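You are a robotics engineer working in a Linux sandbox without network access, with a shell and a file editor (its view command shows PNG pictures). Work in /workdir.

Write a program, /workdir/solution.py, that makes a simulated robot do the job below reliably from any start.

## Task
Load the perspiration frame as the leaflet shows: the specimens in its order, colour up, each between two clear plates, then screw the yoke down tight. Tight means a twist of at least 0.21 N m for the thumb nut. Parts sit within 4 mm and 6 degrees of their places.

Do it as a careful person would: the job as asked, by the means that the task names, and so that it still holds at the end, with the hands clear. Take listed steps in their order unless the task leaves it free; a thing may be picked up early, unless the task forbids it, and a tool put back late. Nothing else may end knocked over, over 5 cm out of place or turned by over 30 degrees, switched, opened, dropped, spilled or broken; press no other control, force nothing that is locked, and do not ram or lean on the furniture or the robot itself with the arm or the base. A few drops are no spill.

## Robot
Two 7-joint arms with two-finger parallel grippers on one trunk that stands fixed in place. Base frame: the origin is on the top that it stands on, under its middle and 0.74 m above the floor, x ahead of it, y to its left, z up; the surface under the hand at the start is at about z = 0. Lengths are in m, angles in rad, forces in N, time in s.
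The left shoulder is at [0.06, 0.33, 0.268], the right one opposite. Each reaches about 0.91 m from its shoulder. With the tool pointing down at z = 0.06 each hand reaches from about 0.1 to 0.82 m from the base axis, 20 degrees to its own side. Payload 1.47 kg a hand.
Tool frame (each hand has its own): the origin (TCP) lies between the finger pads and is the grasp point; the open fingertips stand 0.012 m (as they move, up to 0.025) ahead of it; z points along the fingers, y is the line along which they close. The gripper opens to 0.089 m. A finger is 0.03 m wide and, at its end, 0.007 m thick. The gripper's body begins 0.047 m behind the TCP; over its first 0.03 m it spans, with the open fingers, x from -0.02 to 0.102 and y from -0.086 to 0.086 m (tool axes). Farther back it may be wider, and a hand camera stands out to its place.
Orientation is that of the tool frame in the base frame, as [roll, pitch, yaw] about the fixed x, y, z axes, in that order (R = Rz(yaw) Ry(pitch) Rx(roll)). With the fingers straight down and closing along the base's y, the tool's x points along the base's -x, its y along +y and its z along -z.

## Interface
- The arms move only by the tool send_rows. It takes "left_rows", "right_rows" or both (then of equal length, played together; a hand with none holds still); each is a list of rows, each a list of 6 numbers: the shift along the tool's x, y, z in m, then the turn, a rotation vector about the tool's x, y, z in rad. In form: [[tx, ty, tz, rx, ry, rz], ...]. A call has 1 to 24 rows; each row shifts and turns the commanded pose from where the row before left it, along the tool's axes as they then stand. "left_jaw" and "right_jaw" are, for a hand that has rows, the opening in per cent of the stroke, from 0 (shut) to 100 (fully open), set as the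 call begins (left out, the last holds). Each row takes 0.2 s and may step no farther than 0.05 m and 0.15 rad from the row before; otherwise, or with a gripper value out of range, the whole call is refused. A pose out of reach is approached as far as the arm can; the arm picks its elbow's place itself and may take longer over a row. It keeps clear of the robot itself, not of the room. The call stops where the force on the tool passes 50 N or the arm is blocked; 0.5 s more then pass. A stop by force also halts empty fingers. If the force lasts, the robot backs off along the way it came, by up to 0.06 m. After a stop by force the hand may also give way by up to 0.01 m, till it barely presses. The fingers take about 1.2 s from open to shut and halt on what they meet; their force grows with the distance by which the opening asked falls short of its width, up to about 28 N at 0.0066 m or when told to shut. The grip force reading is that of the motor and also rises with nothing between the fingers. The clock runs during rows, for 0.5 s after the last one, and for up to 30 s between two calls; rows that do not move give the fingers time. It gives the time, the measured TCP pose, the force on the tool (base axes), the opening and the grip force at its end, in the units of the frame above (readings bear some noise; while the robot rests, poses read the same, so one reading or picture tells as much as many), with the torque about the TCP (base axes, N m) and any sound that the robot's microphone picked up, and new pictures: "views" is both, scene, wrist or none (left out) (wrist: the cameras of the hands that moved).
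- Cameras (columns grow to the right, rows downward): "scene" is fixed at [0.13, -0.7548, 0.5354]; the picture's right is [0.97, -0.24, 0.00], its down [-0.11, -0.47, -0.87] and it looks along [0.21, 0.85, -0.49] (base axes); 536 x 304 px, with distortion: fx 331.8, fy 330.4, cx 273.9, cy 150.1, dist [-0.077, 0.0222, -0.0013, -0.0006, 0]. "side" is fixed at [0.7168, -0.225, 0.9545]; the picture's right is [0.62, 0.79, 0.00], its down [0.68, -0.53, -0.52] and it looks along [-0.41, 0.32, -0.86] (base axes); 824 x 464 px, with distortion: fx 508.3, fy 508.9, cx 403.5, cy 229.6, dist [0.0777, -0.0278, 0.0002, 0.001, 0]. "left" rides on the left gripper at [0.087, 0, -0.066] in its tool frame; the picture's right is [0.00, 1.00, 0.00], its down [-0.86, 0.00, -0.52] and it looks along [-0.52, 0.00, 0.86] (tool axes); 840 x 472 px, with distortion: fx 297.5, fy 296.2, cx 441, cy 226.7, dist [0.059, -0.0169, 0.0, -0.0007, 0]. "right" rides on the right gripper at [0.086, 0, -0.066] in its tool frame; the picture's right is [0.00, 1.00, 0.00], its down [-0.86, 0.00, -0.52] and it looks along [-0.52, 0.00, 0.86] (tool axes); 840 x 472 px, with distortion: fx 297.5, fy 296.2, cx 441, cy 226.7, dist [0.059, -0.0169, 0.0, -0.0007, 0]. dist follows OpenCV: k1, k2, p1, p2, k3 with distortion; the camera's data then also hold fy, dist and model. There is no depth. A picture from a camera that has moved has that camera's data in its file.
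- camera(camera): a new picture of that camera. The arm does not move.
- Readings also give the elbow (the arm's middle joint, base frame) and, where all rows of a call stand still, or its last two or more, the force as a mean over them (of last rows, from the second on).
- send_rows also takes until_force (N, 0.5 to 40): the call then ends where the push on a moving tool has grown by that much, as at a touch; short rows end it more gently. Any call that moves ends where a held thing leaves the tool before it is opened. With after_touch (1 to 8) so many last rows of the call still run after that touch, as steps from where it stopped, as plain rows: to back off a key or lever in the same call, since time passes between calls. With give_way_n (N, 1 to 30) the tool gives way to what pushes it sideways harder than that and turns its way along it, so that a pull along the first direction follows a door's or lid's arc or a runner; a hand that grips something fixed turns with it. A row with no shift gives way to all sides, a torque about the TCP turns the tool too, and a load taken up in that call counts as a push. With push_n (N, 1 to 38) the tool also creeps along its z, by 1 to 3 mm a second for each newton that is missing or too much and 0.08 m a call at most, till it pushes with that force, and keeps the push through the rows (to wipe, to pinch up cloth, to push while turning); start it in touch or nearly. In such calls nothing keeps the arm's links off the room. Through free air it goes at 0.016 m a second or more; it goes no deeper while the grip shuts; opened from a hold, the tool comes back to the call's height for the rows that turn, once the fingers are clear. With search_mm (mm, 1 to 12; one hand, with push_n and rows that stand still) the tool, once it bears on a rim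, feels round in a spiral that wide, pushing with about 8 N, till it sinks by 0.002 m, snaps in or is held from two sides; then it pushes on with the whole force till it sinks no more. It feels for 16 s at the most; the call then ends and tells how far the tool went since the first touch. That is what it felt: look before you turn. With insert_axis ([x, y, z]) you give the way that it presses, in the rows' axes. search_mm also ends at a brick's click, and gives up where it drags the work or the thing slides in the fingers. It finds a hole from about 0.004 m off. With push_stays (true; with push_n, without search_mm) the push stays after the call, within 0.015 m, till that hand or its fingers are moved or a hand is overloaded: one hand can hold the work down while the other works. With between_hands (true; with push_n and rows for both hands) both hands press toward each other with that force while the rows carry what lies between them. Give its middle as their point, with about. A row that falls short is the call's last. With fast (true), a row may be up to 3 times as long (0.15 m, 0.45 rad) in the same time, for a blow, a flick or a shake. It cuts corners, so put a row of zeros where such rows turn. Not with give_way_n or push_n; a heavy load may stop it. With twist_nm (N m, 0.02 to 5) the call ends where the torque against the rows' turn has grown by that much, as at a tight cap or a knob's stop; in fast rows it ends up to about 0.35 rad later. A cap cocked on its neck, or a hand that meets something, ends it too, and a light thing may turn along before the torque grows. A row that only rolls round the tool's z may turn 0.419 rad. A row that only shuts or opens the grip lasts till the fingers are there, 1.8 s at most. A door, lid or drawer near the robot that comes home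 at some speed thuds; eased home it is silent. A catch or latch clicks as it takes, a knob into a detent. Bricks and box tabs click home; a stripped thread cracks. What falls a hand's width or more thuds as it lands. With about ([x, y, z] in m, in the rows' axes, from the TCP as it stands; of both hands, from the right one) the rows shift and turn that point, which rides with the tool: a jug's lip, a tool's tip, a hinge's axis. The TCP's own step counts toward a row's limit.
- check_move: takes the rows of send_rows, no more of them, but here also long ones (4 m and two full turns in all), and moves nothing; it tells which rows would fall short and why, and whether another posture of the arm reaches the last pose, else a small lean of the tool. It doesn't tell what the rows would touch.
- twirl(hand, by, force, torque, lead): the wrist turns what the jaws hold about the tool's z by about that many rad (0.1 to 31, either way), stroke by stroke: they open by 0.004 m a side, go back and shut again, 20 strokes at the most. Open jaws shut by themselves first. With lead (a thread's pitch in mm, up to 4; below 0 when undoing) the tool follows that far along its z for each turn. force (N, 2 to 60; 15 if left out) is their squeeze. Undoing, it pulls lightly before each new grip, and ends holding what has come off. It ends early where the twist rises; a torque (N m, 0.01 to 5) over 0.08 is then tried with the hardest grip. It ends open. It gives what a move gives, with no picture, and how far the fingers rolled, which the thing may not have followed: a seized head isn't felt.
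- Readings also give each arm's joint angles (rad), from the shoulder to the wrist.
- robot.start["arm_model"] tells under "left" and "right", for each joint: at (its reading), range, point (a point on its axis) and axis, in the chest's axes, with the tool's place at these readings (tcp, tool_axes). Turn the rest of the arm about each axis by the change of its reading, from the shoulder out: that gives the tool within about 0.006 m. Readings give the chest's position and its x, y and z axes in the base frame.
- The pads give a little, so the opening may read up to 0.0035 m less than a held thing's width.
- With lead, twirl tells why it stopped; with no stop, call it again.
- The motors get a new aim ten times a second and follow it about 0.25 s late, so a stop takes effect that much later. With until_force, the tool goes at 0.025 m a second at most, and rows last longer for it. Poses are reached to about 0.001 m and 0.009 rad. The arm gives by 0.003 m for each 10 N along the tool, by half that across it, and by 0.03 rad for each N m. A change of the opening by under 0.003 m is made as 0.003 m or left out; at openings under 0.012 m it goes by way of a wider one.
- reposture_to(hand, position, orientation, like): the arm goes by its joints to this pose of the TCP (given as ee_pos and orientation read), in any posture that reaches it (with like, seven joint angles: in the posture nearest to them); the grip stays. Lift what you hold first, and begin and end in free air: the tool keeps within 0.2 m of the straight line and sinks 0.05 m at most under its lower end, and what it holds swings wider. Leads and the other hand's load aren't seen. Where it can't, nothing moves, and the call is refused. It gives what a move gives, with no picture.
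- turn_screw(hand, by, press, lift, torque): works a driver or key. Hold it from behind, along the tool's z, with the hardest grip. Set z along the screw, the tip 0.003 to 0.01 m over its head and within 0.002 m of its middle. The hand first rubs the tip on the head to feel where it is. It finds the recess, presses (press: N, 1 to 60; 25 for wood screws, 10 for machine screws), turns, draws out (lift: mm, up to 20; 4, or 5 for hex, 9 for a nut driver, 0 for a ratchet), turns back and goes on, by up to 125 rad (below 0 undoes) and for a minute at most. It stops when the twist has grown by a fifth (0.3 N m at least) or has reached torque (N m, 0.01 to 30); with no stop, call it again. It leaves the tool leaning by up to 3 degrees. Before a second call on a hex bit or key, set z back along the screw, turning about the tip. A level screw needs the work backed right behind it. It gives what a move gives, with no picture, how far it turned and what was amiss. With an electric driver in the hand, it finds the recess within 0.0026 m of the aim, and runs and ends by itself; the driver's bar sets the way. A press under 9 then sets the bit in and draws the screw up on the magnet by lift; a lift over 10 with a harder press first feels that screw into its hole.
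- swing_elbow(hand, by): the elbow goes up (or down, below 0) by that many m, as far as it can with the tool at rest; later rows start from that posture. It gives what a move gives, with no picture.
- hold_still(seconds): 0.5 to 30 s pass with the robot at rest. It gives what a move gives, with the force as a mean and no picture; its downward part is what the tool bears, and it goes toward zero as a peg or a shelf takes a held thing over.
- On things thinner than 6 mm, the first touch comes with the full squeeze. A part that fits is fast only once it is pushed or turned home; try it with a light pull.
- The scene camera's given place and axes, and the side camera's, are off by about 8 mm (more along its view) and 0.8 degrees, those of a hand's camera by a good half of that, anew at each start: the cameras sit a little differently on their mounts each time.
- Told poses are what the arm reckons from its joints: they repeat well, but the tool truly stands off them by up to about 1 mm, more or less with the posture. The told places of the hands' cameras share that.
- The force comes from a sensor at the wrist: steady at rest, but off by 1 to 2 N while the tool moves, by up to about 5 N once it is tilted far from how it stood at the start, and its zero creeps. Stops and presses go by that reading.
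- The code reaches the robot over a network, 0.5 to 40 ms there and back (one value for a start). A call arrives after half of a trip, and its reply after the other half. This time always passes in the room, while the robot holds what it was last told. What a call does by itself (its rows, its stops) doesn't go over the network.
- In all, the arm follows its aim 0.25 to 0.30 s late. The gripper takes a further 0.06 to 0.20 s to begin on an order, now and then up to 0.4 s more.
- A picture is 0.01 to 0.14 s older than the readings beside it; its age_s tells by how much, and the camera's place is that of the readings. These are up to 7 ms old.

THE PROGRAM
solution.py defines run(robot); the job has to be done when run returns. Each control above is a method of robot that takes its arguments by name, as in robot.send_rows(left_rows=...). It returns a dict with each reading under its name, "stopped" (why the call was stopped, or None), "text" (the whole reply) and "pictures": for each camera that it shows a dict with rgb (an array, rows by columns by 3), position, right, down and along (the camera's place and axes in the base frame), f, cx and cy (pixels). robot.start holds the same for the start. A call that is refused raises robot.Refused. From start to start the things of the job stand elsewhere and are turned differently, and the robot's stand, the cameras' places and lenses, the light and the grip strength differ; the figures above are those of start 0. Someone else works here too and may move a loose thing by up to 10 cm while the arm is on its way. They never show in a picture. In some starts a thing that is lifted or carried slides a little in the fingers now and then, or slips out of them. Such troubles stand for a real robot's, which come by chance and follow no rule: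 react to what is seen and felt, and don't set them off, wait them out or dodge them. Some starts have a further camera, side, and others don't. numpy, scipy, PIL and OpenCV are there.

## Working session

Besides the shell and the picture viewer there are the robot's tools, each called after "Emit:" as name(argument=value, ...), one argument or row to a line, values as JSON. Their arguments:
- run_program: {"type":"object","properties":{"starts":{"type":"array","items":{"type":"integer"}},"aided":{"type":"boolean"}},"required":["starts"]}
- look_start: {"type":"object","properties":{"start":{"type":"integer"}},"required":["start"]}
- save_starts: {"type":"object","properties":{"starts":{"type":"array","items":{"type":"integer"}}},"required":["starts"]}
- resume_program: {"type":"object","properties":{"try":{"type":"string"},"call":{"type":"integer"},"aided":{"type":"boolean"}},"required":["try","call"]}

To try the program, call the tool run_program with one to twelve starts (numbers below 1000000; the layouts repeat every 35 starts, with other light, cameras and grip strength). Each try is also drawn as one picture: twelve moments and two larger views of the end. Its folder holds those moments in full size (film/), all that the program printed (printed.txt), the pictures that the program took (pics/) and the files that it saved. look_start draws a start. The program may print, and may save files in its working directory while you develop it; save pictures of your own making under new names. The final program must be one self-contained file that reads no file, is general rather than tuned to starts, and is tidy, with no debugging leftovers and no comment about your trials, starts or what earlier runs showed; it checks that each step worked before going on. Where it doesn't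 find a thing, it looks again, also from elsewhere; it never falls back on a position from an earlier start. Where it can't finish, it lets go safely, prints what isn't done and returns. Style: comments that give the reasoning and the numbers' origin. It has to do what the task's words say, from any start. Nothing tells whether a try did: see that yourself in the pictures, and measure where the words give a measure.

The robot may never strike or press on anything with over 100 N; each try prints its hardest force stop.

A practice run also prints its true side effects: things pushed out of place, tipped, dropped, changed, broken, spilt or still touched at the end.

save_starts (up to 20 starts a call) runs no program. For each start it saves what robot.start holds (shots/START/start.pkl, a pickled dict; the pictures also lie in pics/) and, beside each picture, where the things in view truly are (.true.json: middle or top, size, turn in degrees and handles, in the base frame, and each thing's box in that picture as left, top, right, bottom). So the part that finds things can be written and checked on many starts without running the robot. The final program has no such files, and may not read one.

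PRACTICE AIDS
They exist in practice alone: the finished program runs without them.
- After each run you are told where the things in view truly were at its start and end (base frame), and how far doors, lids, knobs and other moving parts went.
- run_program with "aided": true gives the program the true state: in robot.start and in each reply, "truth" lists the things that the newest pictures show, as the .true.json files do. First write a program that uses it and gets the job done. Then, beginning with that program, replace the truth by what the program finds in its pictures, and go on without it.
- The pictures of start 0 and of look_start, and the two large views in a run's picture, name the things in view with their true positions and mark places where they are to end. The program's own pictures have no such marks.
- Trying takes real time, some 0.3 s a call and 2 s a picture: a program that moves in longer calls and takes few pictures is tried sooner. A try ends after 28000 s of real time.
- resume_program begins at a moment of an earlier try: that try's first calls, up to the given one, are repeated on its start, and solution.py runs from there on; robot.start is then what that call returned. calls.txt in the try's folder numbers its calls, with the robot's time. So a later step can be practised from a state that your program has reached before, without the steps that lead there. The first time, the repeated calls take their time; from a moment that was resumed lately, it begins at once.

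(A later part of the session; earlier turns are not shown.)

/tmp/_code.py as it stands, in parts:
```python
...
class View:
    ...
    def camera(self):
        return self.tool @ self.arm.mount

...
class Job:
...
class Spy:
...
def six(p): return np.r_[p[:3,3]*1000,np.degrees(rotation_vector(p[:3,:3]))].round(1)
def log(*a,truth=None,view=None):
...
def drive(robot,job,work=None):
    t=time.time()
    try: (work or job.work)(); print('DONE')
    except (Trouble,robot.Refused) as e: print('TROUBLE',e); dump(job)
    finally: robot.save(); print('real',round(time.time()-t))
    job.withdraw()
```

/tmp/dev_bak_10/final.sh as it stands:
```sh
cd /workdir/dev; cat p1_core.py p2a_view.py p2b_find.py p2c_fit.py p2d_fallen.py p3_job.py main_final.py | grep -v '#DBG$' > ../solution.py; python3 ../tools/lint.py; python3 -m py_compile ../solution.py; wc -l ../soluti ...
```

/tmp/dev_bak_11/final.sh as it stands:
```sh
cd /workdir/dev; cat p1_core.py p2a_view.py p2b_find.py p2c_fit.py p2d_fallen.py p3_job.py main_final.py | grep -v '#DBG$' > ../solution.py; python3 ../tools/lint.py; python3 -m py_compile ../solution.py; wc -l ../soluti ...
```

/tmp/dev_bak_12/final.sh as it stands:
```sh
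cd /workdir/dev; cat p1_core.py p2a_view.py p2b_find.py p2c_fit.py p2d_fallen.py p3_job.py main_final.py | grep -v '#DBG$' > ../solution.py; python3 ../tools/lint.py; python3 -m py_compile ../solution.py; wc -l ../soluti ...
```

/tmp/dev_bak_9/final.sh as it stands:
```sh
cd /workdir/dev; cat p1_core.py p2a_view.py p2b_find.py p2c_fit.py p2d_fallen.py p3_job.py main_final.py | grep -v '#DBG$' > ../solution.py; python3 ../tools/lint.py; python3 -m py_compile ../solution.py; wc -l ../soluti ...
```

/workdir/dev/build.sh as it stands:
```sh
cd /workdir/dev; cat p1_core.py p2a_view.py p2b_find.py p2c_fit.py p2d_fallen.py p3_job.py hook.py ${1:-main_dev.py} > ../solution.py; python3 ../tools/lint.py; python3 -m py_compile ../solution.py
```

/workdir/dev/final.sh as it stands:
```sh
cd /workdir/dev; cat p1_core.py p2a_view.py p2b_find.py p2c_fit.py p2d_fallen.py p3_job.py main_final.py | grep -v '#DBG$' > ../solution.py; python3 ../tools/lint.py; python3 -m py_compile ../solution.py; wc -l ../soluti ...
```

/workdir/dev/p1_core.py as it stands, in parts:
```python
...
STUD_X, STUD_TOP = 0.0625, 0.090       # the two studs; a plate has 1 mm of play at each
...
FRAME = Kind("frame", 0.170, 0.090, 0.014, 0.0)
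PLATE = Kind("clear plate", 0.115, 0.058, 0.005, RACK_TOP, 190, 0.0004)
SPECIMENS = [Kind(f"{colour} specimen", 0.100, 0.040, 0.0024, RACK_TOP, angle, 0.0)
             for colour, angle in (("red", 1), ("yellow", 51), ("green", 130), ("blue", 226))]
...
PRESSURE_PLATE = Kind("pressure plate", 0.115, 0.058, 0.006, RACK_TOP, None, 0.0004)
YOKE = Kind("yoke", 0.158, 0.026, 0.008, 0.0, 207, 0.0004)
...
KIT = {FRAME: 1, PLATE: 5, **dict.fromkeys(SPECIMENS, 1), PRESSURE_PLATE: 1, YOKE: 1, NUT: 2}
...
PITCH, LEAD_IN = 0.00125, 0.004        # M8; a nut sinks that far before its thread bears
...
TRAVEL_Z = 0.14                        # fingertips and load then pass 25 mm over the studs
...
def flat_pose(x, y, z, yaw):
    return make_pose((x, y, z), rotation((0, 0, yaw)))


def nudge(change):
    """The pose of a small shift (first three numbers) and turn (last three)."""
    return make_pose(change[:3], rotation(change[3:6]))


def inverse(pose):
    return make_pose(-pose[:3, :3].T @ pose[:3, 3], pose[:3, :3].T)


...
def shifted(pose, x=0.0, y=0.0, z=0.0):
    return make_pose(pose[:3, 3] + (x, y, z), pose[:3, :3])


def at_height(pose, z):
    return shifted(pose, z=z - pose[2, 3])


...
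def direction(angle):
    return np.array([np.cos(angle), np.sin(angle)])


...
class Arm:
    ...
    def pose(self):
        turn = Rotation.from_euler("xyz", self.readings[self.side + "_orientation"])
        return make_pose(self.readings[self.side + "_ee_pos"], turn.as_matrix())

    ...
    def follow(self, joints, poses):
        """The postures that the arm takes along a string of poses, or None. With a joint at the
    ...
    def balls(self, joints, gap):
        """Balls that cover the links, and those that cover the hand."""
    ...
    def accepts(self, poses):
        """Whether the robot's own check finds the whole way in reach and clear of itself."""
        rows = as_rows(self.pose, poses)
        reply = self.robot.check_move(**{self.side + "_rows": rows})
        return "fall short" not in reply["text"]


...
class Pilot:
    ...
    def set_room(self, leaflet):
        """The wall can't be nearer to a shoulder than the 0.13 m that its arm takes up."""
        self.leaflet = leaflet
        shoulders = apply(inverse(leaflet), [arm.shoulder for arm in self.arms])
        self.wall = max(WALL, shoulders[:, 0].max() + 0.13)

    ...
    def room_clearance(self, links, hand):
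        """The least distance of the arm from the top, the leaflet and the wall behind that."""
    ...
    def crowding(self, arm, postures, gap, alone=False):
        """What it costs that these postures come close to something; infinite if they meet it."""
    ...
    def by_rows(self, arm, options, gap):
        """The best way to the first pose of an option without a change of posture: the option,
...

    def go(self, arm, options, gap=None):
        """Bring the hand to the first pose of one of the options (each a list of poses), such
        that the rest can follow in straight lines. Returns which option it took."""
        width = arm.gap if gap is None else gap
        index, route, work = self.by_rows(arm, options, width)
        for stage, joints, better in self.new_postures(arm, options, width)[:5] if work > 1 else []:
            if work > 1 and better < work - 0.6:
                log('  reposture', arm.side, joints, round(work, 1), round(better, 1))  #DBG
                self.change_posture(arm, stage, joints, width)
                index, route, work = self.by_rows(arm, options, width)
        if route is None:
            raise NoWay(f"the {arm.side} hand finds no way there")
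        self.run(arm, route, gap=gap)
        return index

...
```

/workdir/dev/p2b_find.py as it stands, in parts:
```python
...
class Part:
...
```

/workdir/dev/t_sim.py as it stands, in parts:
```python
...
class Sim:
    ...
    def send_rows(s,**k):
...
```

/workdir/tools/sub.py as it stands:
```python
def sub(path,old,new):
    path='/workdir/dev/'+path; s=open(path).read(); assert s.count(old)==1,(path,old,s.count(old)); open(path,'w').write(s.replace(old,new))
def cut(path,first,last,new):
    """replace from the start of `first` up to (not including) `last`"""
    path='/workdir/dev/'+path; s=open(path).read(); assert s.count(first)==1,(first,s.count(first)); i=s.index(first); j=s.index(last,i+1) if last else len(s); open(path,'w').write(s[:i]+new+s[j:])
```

```bash
cd /workdir && sed -n 28,100p runs/065_start231/calls.txt | awk '{printf "%s:%s:%s  ", $1,$2,substr($4,1,4)} END{print ""}'; grep -rn "frame moved" runs/*/log.txt | cut -c1-170 | tail -30
```

```text
28:49.2:chec  29:51.7:send  30:51.7:came  31:52.9:chec  32:58.2:send  33:58.2:came  34:59.7:chec  35:61.1:send  36:62.4:repo  37:62.9:chec  38:66.7:send  39:66.7:came  40:67.4:chec  41:72.2:send  42:72.2:came  43:73.4:send  44:77.6:send  45:79.3:send  46:83.7:send  47:85.1:send  48:87.0:send  49:87.4:chec  50:91.0:send  51:91.0:came  52:92.0:chec  53:97.3:send  54:99.9:send  55:100.6:chec  56:105.9:send  57:111.3:send  58:112.6:send  59:112.6:came  60:113.4:chec  61:115.9:send  62:115.9:came  63:116.7:chec  64:120.4:send  65:120.4:came  66:122.1:chec  67:124.9:send  68:125.0:came  69:125.8:chec  70:125.9:chec  71:125.9:chec  72:125.9:chec  73:126.0:chec  74:126.0:chec  75:127.0:send  76:127.4:chec  77:127.5:chec  78:127.5:chec  79:127.5:chec  80:128.7:send  81:129.2:chec  82:129.2:chec  83:129.3:chec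  84:129.3:chec  85:130.4:send  86:130.9:chec  87:130.9:chec  88:131.9:send  89:132.3:chec  90:132.4:chec  91:132.4:chec  92:132.4:chec  93:133.5:send  94:133.8:chec  95:133.8:chec  96:133.9:chec  97:133.9:chec  98:135.0:send  99:135.6:chec  100:135.6:chec  
runs/037_start64/log.txt:22:[66]   NOTE frame moved 0.0076 [2.6 2.8 0.1] [ 0.6 22.3 -0.2  0.   0.1  0.1]
runs/037_start64/log.txt:27:[78]   NOTE frame moved 0.0076 [3.1 1.8 0.2] [-0.7  2.2 -0.3 -0.1 -0.   0.2]
runs/038_start64/log.txt:11:[43]   NOTE frame moved 0.0076 [-5.9 -0.8  0.1] [  2.3 186.1   3.    0.4   0.3   0.1]
runs/039_start56/log.txt:10:[43]   NOTE frame moved 0.0077 [-2.6  5.6  0. ] [ -2.3 133.9   4.7   0.5  -0.3  -0.3]
runs/039_start61/log.txt:11:[45]   NOTE frame moved 0.0077 [-3.4 -0.2 -2.7] [  0.6 146.5   4.5   0.5   0.    0.1]
runs/040_start102/log.txt:31:[70]   NOTE frame moved 0.0077 [-6.6 -0.3  3.9] [ 1.6 56.6 -0.5  0.5  0.   0.3]
runs/040_start73/log.txt:11:[50]   NOTE frame moved 0.0076 [-7.6 -2.5 -0.1] [ -5.3 -44.4  -0.4  -0.4  -0.3   0.6]
runs/040_start85/log.txt:11:[46]   NOTE frame moved 0.0076 [-2.4  1.3 -3.2] [-0.5 74.7  3.9  0.7  0.1  0.4]
runs/040_start91/log.txt:11:[47]   NOTE frame moved 0.0075 [ 0.1  4.7 -2. ] [ -2.4 125.    3.6   0.5  -0.3  -0.1]
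runs/040_start96/log.txt:11:[47]   NOTE frame moved 0.0077 [-6.2 -0.6 -0.8] [  1.1 143.2   3.9   0.6   0.    0. ]
runs/040_start98/log.txt:44:[91]   NOTE frame moved 0.0075 [-8.8  0.8  0.4] [  2.5 -65.5   0.   -0.4   0.1  -0.5]
runs/040_start99/log.txt:11:[48]   NOTE frame moved 0.0075 [-2.6  0.6 -2.6] [  2.  186.    3.9   0.4   0.1  -0.1]
runs/045_start73/log.txt:11:[50]   NOTE frame moved 0.0076 [-7.3 -2.9  3.1] [ -3.6 -45.9   0.4  -0.3  -0.5   0.4]
runs/045_start94/log.txt:9:[44]   NOTE frame moved 0.0077 [-6.2 -4.2 -0.1] [  -1.5 -103.6    1.8   -0.4   -0.1    0.5]
runs/047_start50/log.txt:11:[45]   NOTE frame moved 0.0076 [-5.   2.8  0. ] [-0.8 66.9  4.5  0.4 -0.1  0.4]
runs/049_start126/log.txt:11:[47]   NOTE frame moved 0.0077 [-1.5  5.6 -0.1] [ -2.7 135.2   3.6   0.5  -0.7   0. ]
runs/049_start131/log.txt:12:[47]   NOTE frame moved 0.0076 [-4.7 -1.8  0.3] [  0.1 144.5   5.3   0.5   0.2   0.2]
runs/049_start133/log.txt:19:[59]   NOTE frame moved 0.0076 [-7.4  0.6  0.1] [  2.2 -65.    1.   -0.3   0.4  -0.1]
runs/049_start134/log.txt:13:[46]   NOTE frame moved 0.0076 [ 2.2 -0.3  0.1] [ 0.4  8.3  0.6  0.1 -0.1 -0.1]
runs/049_start134/log.txt:18:[59]   NOTE frame moved 0.0076 [-7.  -1.7  0.4] [  2.5 177.    4.4   0.5   0.3   0. ]
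runs/051_start143/log.txt:11:[50]   NOTE frame moved 0.0076 [-4.8 -3.4 -0.2] [ -3.9 -45.8  -1.   -0.4  -0.3   0.3]
runs/052_start155/log.txt:11:[46]   NOTE frame moved 0.0076 [-4.1  3.  -0.5] [ 0.4 76.2  4.3  0.5 -0.1  0. ]
runs/052_start161/log.txt:12:[46]   NOTE frame moved 0.0077 [-1.4  5.4  0. ] [ -2.6 134.9   3.7   0.6  -0.4  -0.1]
runs/057_start164/log.txt:10:[44]   NOTE frame moved 0.0075 [-8.8 -3.2  6.5] [  -2.4 -103.4   -0.6   -0.5   -0.1    0.4]
runs/057_start166/log.txt:11:[47]   NOTE frame moved 0.0076 [-6.5 -1.5  0.1] [  0.8 143.9   3.3   0.4   0.3   0.2]
runs/057_start168/log.txt:9:[40]   NOTE frame moved 0.0078 [-8.5  2.1 -0.1] [-2.5 55.4  0.1  0.1 -0.2 -0.2]
runs/057_start169/log.txt:11:[47]   NOTE frame moved 0.0076 [-4.7 -0.3  0.3] [  2.  175.9   4.3   0.5   0.5   0. ]
runs/057_start172/log.txt:33:[77]   NOTE frame moved 0.0076 [-7.6  1.2  0.1] [ 3.5 55.   0.5  0.2  0.3  0.5]
runs/060_start201/log.txt:11:[47]   NOTE frame moved 0.0075 [-3.  -0.2 -2.8] [  1.4 145.8   2.6   0.3  -0.   -0. ]
runs/060_start213/log.txt:12:[50]   NOTE frame moved 0.0076 [-6.1 -3.2 -0.1] [ -4.1 -45.4  -0.5  -0.4  -0.3   0.4]
```

```bash
cd /workdir && cat > solution.py <<'E'
def run(robot):
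    print(robot.start['stopped'])
    print(robot.start['text'][:900])
    robot.camera(camera='scene'); robot.camera(camera='right')
E
sed -n 40,50p runs/065_start231/calls.txt; grep -n "^4[3-8] " runs/052_start161/trace.txt | cut -c1-220
```

```text
40 67.4 s check_move
41 72.2 s send_rows
42 72.2 s camera
43 73.4 s send_rows
44 77.6 s send_rows
45 79.3 s send_rows
46 83.7 s send_rows
47 85.1 s send_rows
48 87.0 s send_rows
49 87.4 s check_move
50 91.0 s send_rows
21:43 send l 18 {'until_force': 3.5} t75.4 [257.4 202.1  51.4] [-0.4 -0.3  0. ] gap 35.5 [ 0.33 -0.47  0.34  3.06  0.29  0.55  0.35] 
22:44 send l 1 {'left_jaw': 0.0} t76.7 [257.5 202.6  51.4] [0.5 2.4 0.5] gap 7.7 [ 0.33 -0.47  0.34  3.06  0.29  0.55  0.35] 
23:45 send l 24 {'until_force': 40} t82.1 [251.3  90.6  47.5] [-1.2  3.7 -0.6] gap 7.7 [ 0.35 -0.17  0.59  2.81  0.21  0.49  0.72] 
24:46 send l 5 {'until_force': 40} t83.6 [250.2  67.5  47.3] [-1.4  5.4  0. ] gap 7.7 [ 0.34 -0.11  0.63  2.76  0.14  0.49  0.81] 
25:47 send l 1 {'left_jaw': 40.49493813273341} t85.2 [250.2  67.6  47.3] [-0.6 -0.2 -0.1] gap 35.5 [ 0.34 -0.11  0.63  2.76  0.14  0.49  0.81] 
26:48 send l 7 {} t87.1 [252.1  64.4 143.8] [-0.5 -0.3 -0.2] gap 35.5 [ 0.41 -0.41  0.53  2.65  0.28  0.88  0.69] 
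```

Emit:
resume_program(
  try="065_start231",
  call=46,
)

```text
start 231: the program ran to its end; ended at 84 s after 2 calls; force stops 1, the hardest at 50 N; side effects: pf base is still touched; picture: runs/067_start231/film.png
truly, at the start (base frame, m): frame base middle [0.239, 0.262, 0.045], turned -72.0 degrees; acrylic plate middle [0.197, 0.446, 0.015], turned -13.0 degrees; webbing specimen middle [0.38, -0.04, 0.013], turned -3.0 degrees; acrylic plate middle [0.217, 0.533, 0.015], turned -13.0 degrees; webbing specimen middle [0.388, 0.106, 0.013], turned -3.0 degrees; acrylic plate middle [0.237, 0.621, 0.015], turned -13.0 degrees; webbing specimen middle [0.375, -0.113, 0.013], turned -3.0 degrees; acrylic plate middle [0.443, 0.497, 0.015], turned -6.0 degrees; webbing specimen middle [0.384, 0.033, 0.013], turned -3.0 degrees; acrylic plate middle [0.452, 0.586, 0.015], turned -6.0 degrees; pressure plate middle [0.433, 0.407, 0.023], turned -6.0 degrees; yoke bar middle [0.367, 0.258, 0.004], turned 92.0 degrees; thumb nut middle [0.484, 0.195, 0.008], turned -31.0 degrees; thumb nut middle [0.541, -0.103, 0.008], turned 80.0 degrees; plate rest middle [0.382, -0.004, 0.006], turned -93.0 degrees; plate rest middle [0.217, 0.533, 0.006], turned -103.0 degrees
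truly, at the end (base frame, m): frame base middle [0.245, 0.182, 0.045], turned -83.0 degrees; acrylic plate middle [0.197, 0.446, 0.015], turned -13.0 degrees; webbing specimen middle [0.38, -0.04, 0.013], turned -3.0 degrees; acrylic plate middle [0.217, 0.533, 0.015], turned -13.0 degrees; webbing specimen middle [0.388, 0.106, 0.013], turned -3.0 degrees; acrylic plate middle [0.237, 0.621, 0.015], turned -13.0 degrees; webbing specimen middle [0.375, -0.113, 0.013], turned -3.0 degrees; acrylic plate middle [0.443, 0.497, 0.015], turned -6.0 degrees; webbing specimen middle [0.384, 0.033, 0.013], turned -3.0 degrees; acrylic plate middle [0.452, 0.586, 0.015], turned -6.0 degrees; pressure plate middle [0.433, 0.407, 0.023], turned -6.0 degrees; yoke bar middle [0.367, 0.258, 0.004], turned 92.0 degrees; thumb nut middle [0.484, 0.195, 0.008], turned -31.0 degrees; thumb nut middle [0.541, -0.103, 0.008], turned 80.0 degrees; plate rest middle [0.382, -0.004, 0.006], turned -93.0 degrees; leaflet middle [0.653, 0.21, 0.133], turned -93.0 degrees
stopped in row 20 (left hand): the force on the tool passed its limit at 50 N (the readings are from after the stop); the commanded pose is now the measured one
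t: 83.7
left_ee_pos: [0.2538, 0.1199, 0.0479]
left_orientation: [-3.136, 0.005, -0.035]
left_ft_force: [1.2, -1.9, 0.0]
left_torque: [-0.02, 0.02, 0.01]
left_finger_gap: 0.0076
left_finger_force: 20.8
left_joint angles: [0.36, -0.246, 0.529, 2.885, 0.265, 0.494, 0.606]
left_elbow: [0.025, 0.3152, 0.5629]
right_ee_pos: [0.3467, -0.7758, 0.2796]
right_orientation: [-3.138, -0.002, 2.944]
right_ft_force: [0.3, 0.0, 0.4]
right_torque: [-0.01, 0.06, 0.0]
right_finger_gap: 0.0888
right_finger_force: 0.0
right_joint angles: [-0.483, 0.206, -0.574, 1.674, 0.112, 1.293, 2.26]
right_elbow: [0.1379, -0.4029, 0.5461]
left joints allow a turn about the tool's z of: [4.014, -2.967]
chest position: [0.0001, -0.0002, 0.2681]
chest axes: [[1.0, 0.0, 0.0], [0.0, 1.0, 0.0], [0.0, 0.0, 1.0]]
stops so far: 1, the hardest at 50 N
stopped in row 20 (left hand): the force on the tool passed its limit at 50 N (t
```

```bash
cd /workdir && cat > solution.py <<'E'
import numpy as np
from scipy.spatial.transform import Rotation as R
np.set_printoptions(precision=2,suppress=True,linewidth=200)
def run(robot):
    s=robot.start
    def show(s): print(1000*np.array(s['left_ee_pos']),s['left_orientation'],s['left_ft_force'],s['left_torque'],s['left_joint angles'],(s['stopped'] or '')[:50])
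    show(s)
    M=R.from_euler('xyz',s['left_orientation']).as_matrix()
    d=np.array([0.2538,0.1199,0])-np.array(s['left_ee_pos']); d[2]=0; d/=np.linalg.norm(d)
    row=list(M.T@d*0.005)+[0,0,0]
    print(np.array(row)*1000)
    for i in range(9):
        s=robot.send_rows(left_rows=[row]*3,until_force=40); show(s)
    robot.camera(camera='scene'); robot.camera(camera='left')
E
```

```text
(no output)
```

Emit:
resume_program(
  try="065_start231",
  call=45,
)

```text
start 231: the program ran to its end; ended at 90 s after 11 calls; force stops 0; side effects: pf base is still touched; picture: runs/068_start231/film.png
truly, at the start (base frame, m): frame base middle [0.239, 0.262, 0.045], turned -72.0 degrees; acrylic plate middle [0.197, 0.446, 0.015], turned -13.0 degrees; webbing specimen middle [0.38, -0.04, 0.013], turned -3.0 degrees; acrylic plate middle [0.217, 0.533, 0.015], turned -13.0 degrees; webbing specimen middle [0.388, 0.106, 0.013], turned -3.0 degrees; acrylic plate middle [0.237, 0.621, 0.015], turned -13.0 degrees; webbing specimen middle [0.375, -0.113, 0.013], turned -3.0 degrees; acrylic plate middle [0.443, 0.497, 0.015], turned -6.0 degrees; webbing specimen middle [0.384, 0.033, 0.013], turned -3.0 degrees; acrylic plate middle [0.452, 0.586, 0.015], turned -6.0 degrees; pressure plate middle [0.433, 0.407, 0.023], turned -6.0 degrees; yoke bar middle [0.367, 0.258, 0.004], turned 92.0 degrees; thumb nut middle [0.484, 0.195, 0.008], turned -31.0 degrees; thumb nut middle [0.541, -0.103, 0.008], turned 80.0 degrees; plate rest middle [0.382, -0.004, 0.006], turned -93.0 degrees; plate rest middle [0.217, 0.533, 0.006], turned -103.0 degrees
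truly, at the end (base frame, m): frame base middle [0.244, 0.134, 0.045], turned -86.0 degrees; acrylic plate middle [0.197, 0.446, 0.015], turned -13.0 degrees; webbing specimen middle [0.38, -0.04, 0.013], turned -3.0 degrees; acrylic plate middle [0.217, 0.533, 0.015], turned -13.0 degrees; webbing specimen middle [0.388, 0.106, 0.013], turned -3.0 degrees; acrylic plate middle [0.237, 0.621, 0.015], turned -13.0 degrees; webbing specimen middle [0.375, -0.113, 0.013], turned -3.0 degrees; acrylic plate middle [0.443, 0.497, 0.015], turned -6.0 degrees; webbing specimen middle [0.384, 0.033, 0.013], turned -3.0 degrees; acrylic plate middle [0.452, 0.586, 0.015], turned -6.0 degrees; pressure plate middle [0.433, 0.407, 0.023], turned -6.0 degrees; yoke bar middle [0.367, 0.258, 0.004], turned 92.0 degrees; thumb nut middle [0.484, 0.195, 0.008], turned -31.0 degrees; thumb nut middle [0.541, -0.103, 0.008], turned 80.0 degrees; plate rest middle [0.382, -0.004, 0.006], turned -93.0 degrees; leaflet middle [0.653, 0.21, 0.133], turned -93.0 degrees
[258.8 202.8  50.8] [3.14, 0.002, -0.038] [1.2, 2.8, 0.5] [-0.05, 0.08, 0.01] [0.323, -0.459, 0.339, 3.054, 0.291, 0.543, 0.339] 
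[-0.11  5.    0.01  0.    0.    0.  ]
[256.7 190.4  50.2] [-3.133, 0.006, -0.033] [0.0, 9.8, 1.3] [0.11, 0.15, -0.02] [0.335, -0.428, 0.377, 3.03, 0.293, 0.543, 0.394] 
[255.  176.2  49.6] [-3.133, 0.007, -0.034] [-1.7, 9.5, 1.5] [0.05, 0.03, 0.03] [0.351, -0.394, 0.408, 3.004, 0.3, 0.534, 0.436] 
[254.5 160.7  49.1] [-3.133, 0.009, -0.034] [-1.1, 9.0, 0.9] [0.03, 0.17, 0.0] [0.36, -0.354, 0.442, 2.974, 0.3, 0.524, 0.482] 
[254.  145.2  48.3] [-3.133, 0.007, -0.035] [0.2, 5.8, 0.2] [0.03, 0.07, 0.07] [0.363, -0.312, 0.478, 2.941, 0.291, 0.51, 0.529] 
[252.9 131.1  48.1] [-3.133, 0.007, -0.034] [-2.9, 8.9, 1.9] [0.05, 0.05, -0.01] [0.363, -0.278, 0.508, 2.909, 0.279, 0.504, 0.574] 
[252.3 116.4  47.9] [-3.133, 0.007, -0.035] [-1.6, 8.1, 0.0] [-0.02, 0.0, -0.05] [0.36, -0.239, 0.539, 2.876, 0.258, 0.499, 0.623] 
[251.4 101.5  47.4] [-3.133, 0.009, -0.034] [0.1, 7.5, 0.4] [-0.06, 0.08, 0.0] [0.354, -0.201, 0.571, 2.841, 0.23, 0.494, 0.675] 
[250.1  85.9  47.5] [-3.133, 0.007, -0.035] [-1.0, 5.6, 0.0] [-0.15, 0.08, 0.0] [0.347, -0.162, 0.602, 2.805, 0.195, 0.49, 0.735] 
[249.7  71.6  47.4] [-3.133, 0.009, -0.034] [0.3, 4.2, -2.2] [0.04, 0.08, 0.01] [0.34, -0.124, 0.627, 2.768, 0.157, 0.49, 0.791]
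```

```bash
cd /workdir && cat > /tmp/e90.py <<'E'
from sub import *
sub('p1_core.py','''    def go(self, arm, options, gap=None):
        """Bring the hand to the first pose of one of the options (each a list of poses), such
        that the rest can follow in straight lines. Returns which option it took."""
        width = arm.gap if gap is None else gap
        index, route, work = self.by_rows(arm, options, width)
''','''    def ease_out(self, arm, gap):
        """A twirl or a stop may leave an arm closer to something than a route may come, so that
        none can begin there. A small turn and shift of the raised hand then gets it clear, as
        long as that brings it no nearer to the room. Returns whether it has moved."""
        start = at_height(arm.pose, max(arm.pose[2, 3], TRAVEL_Z))
        raised = arm.follow(arm.joints, [start]) or [arm.joints]
        if self.crowding(arm, raised, gap) < np.inf:
            return False
        room = lambda postures: min(self.room_clearance(*arm.balls(q, arm.gap)) for q in postures)
        least, ranked = min(room(raised), 0.004) - 0.002, []
        for turn, far, way in itertools.product((0, 0.8, -0.8, 1.6, -1.6), (0.03, 0.07),
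                                                np.arange(6) * np.pi / 3):
            route = [start, shifted(start @ nudge((0, 0, 0, 0, 0, turn)), *far * direction(way))]
            postures = arm.follow(arm.joints, route)
            if postures and room(postures) > least:
                cost = self.crowding(arm, postures[-1:], gap) + 0.2 * abs(turn) + 5 * far
                ranked.append((cost, route))
        for cost, route in sorted(ranked, key=lambda entry: entry[0])[:12]:
            if cost < np.inf and arm.accepts(route):
                log('  NOTE eased out', arm.side, cost, six(inverse(arm.pose) @ route[-1]))  #DBG
                self.run(arm, route)
                return True
        return False

    def go(self, arm, options, gap=None):
        """Bring the hand to the first pose of one of the options (each a list of poses), such
        that the rest can follow in straight lines. Returns which option it took."""
        width = arm.gap if gap is None else gap
        index, route, work = self.by_rows(arm, options, width)
        if route is None and self.ease_out(arm, width):
            index, route, work = self.by_rows(arm, options, width)
''')
E
PYTHONPATH=tools python3 /tmp/e90.py && cat > dev/r_stuck.py <<'E'

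def run(robot):
    start=dict(robot.start); start['pictures']={c:robot.camera(camera=c)['pictures'][c] for c in ('left','right')}
    spy=Spy(robot); spy.start=start; job=Job(spy)
    K={k.name:k for k in KIT}
    job.plan=[k for s in SPECIMENS for k in (PLATE,s)]+[PLATE,PRESSURE_PLATE,YOKE]; job.laid=list(job.plan)
    job.wanted={k:0 for k in KIT}
    job.frame=flat_pose(0.293,0.195,0,np.radians(-53)); job.first_seen=Part(FRAME,job.frame)
    yaw=np.radians(-2); job.pilot.set_room(flat_pose(0.654-0.1*np.cos(yaw),0.113-0.1*np.sin(yaw),0,yaw))
    free_run = 2 * np.pi * (STUD_TOP - LEAD_IN - job.stack) / PITCH - 6
    job.nuts={STUD_X:free_run+7,-STUD_X:free_run+8}
    job.pilot.arms[1].calibrated=True
    drive(spy,job)
E
sh dev/build.sh r_stuck.py; grep -n "^LEAFLET\|^WALL\|^TIGHT\|^SNUG" dev/p1_core.py; sed -n '/^def find_leaflet/,/^def leaflet_face/p' dev/p2b_find.py | tail -12
```

```text
23:LEAFLET_WIDTH, LEAFLET_HEIGHT = 0.42, 0.265
24:LEAFLET_LEAN = np.radians(30)          # backward from its foot edge
25:WALL = 0.23                            # behind that edge: its 0.19 m stand and the top's rim
            ends.append(np.roll(spot, (sign * (half - 4), -2), (0, 1))
                        - np.roll(spot, (sign * (half + 4), -2), (0, 1)))
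        edge = inside - np.roll(strip, 2, 1)
        score = np.minimum.reduce([edge, *ends]) * 0.3 + edge * 0.5 + sum(ends) * 0.1
        row, column = np.unravel_index(score.argmax(), score.shape)
        if score[row, column] > best[0] and min(e[row, column] for e in ends) > 0.2:
            turn = flat_pose(*middle, 0, np.radians(degrees))
            best = score[row, column], turn @ make_pose((steps[column], steps[row], 0))
    return best[1]


def leaflet_face(leaflet):
```

Emit:
resume_program(
  try="065_start226",
  call=779,
)

```text
start 226: the program ran to its end; ended at 1603 s after 35 calls; force stops 0; side effects: none; picture: runs/069_start226/film.png
truly, at the start (base frame, m): frame base middle [0.294, 0.195, 0.045], turned -54.0 degrees; acrylic plate middle [0.209, 0.404, 0.015], turned -3.0 degrees; webbing specimen middle [0.232, -0.131, 0.013], turned -18.0 degrees; acrylic plate middle [0.213, 0.494, 0.015], turned -3.0 degrees; webbing specimen middle [0.277, 0.008, 0.013], turned -18.0 degrees; acrylic plate middle [0.218, 0.583, 0.015], turned -3.0 degrees; webbing specimen middle [0.21, -0.201, 0.013], turned -18.0 degrees; acrylic plate middle [0.454, 0.474, 0.015], turned -13.0 degrees; webbing specimen middle [0.255, -0.062, 0.013], turned -18.0 degrees; acrylic plate middle [0.474, 0.562, 0.015], turned -13.0 degrees; pressure plate middle [0.434, 0.386, 0.023], turned -13.0 degrees; yoke bar middle [0.096, -0.175, 0.004], turned -105.0 degrees; thumb nut middle [0.45, -0.04, 0.008], turned 113.0 degrees; thumb nut middle [0.38, -0.028, 0.008], turned -173.0 degrees; leaflet middle [0.654, 0.113, 0.133], turned -92.0 degrees; plate rest middle [0.454, 0.474, 0.006], turned -103.0 degrees
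truly, at the end (base frame, m): frame base middle [0.293, 0.195, 0.045], turned -53.0 degrees; acrylic plate middle [0.294, 0.195, 0.031], turned 126.0 degrees; acrylic plate middle [0.292, 0.195, 0.024], turned -53.0 degrees; acrylic plate middle [0.294, 0.194, 0.016], turned -53.0 degrees; pressure plate middle [0.293, 0.195, 0.059], turned -53.0 degrees; yoke bar middle [0.292, 0.195, 0.074], turned -53.0 degrees; thumb nut middle [0.331, 0.145, 0.086], turned -126.0 degrees; plate rest middle [0.213, 0.494, 0.006], turned -93.0 degrees; plate rest middle [0.454, 0.474, 0.006], turned -103.0 degrees
DONE
real 67
```

```bash
cd /workdir && cut -c1-170 runs/069_start226/log.txt; sh dev/final.sh; awk 'length>104' solution.py; grep -c "DBG" solution.py; rm -f final_v1.py.txt; cp solution.py /tmp/final_v3.py
```

```text
[1]   NOTE eased out right 0.31000000000000005 [-23.9  18.   -6.8  -0.   -0.   45.8]
[5]   on stud 0.9 h 0.3 [1.5 2.2 0.3]
[8]   twirl 0.0625 0.27 False 3.002 2 41.2
[14]   on stud 0.95 h 0.3 [1.7 1.5 0.3]
  [17] twirl stopped: the twist at the wrist rose to the torque asked for
[17]   twirl -0.0625 0.27 True 0.297 2 39.5
[22]   on stud 0.98 h 0.1 [1.8 2.1 0.1]
  [25] twirl stopped: the twist at the wrist rose to the torque asked for
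[25]   twirl 0.0625 0.27 True 0.017 2 41.2
[28]   end
2596 ../solution.py
0
```

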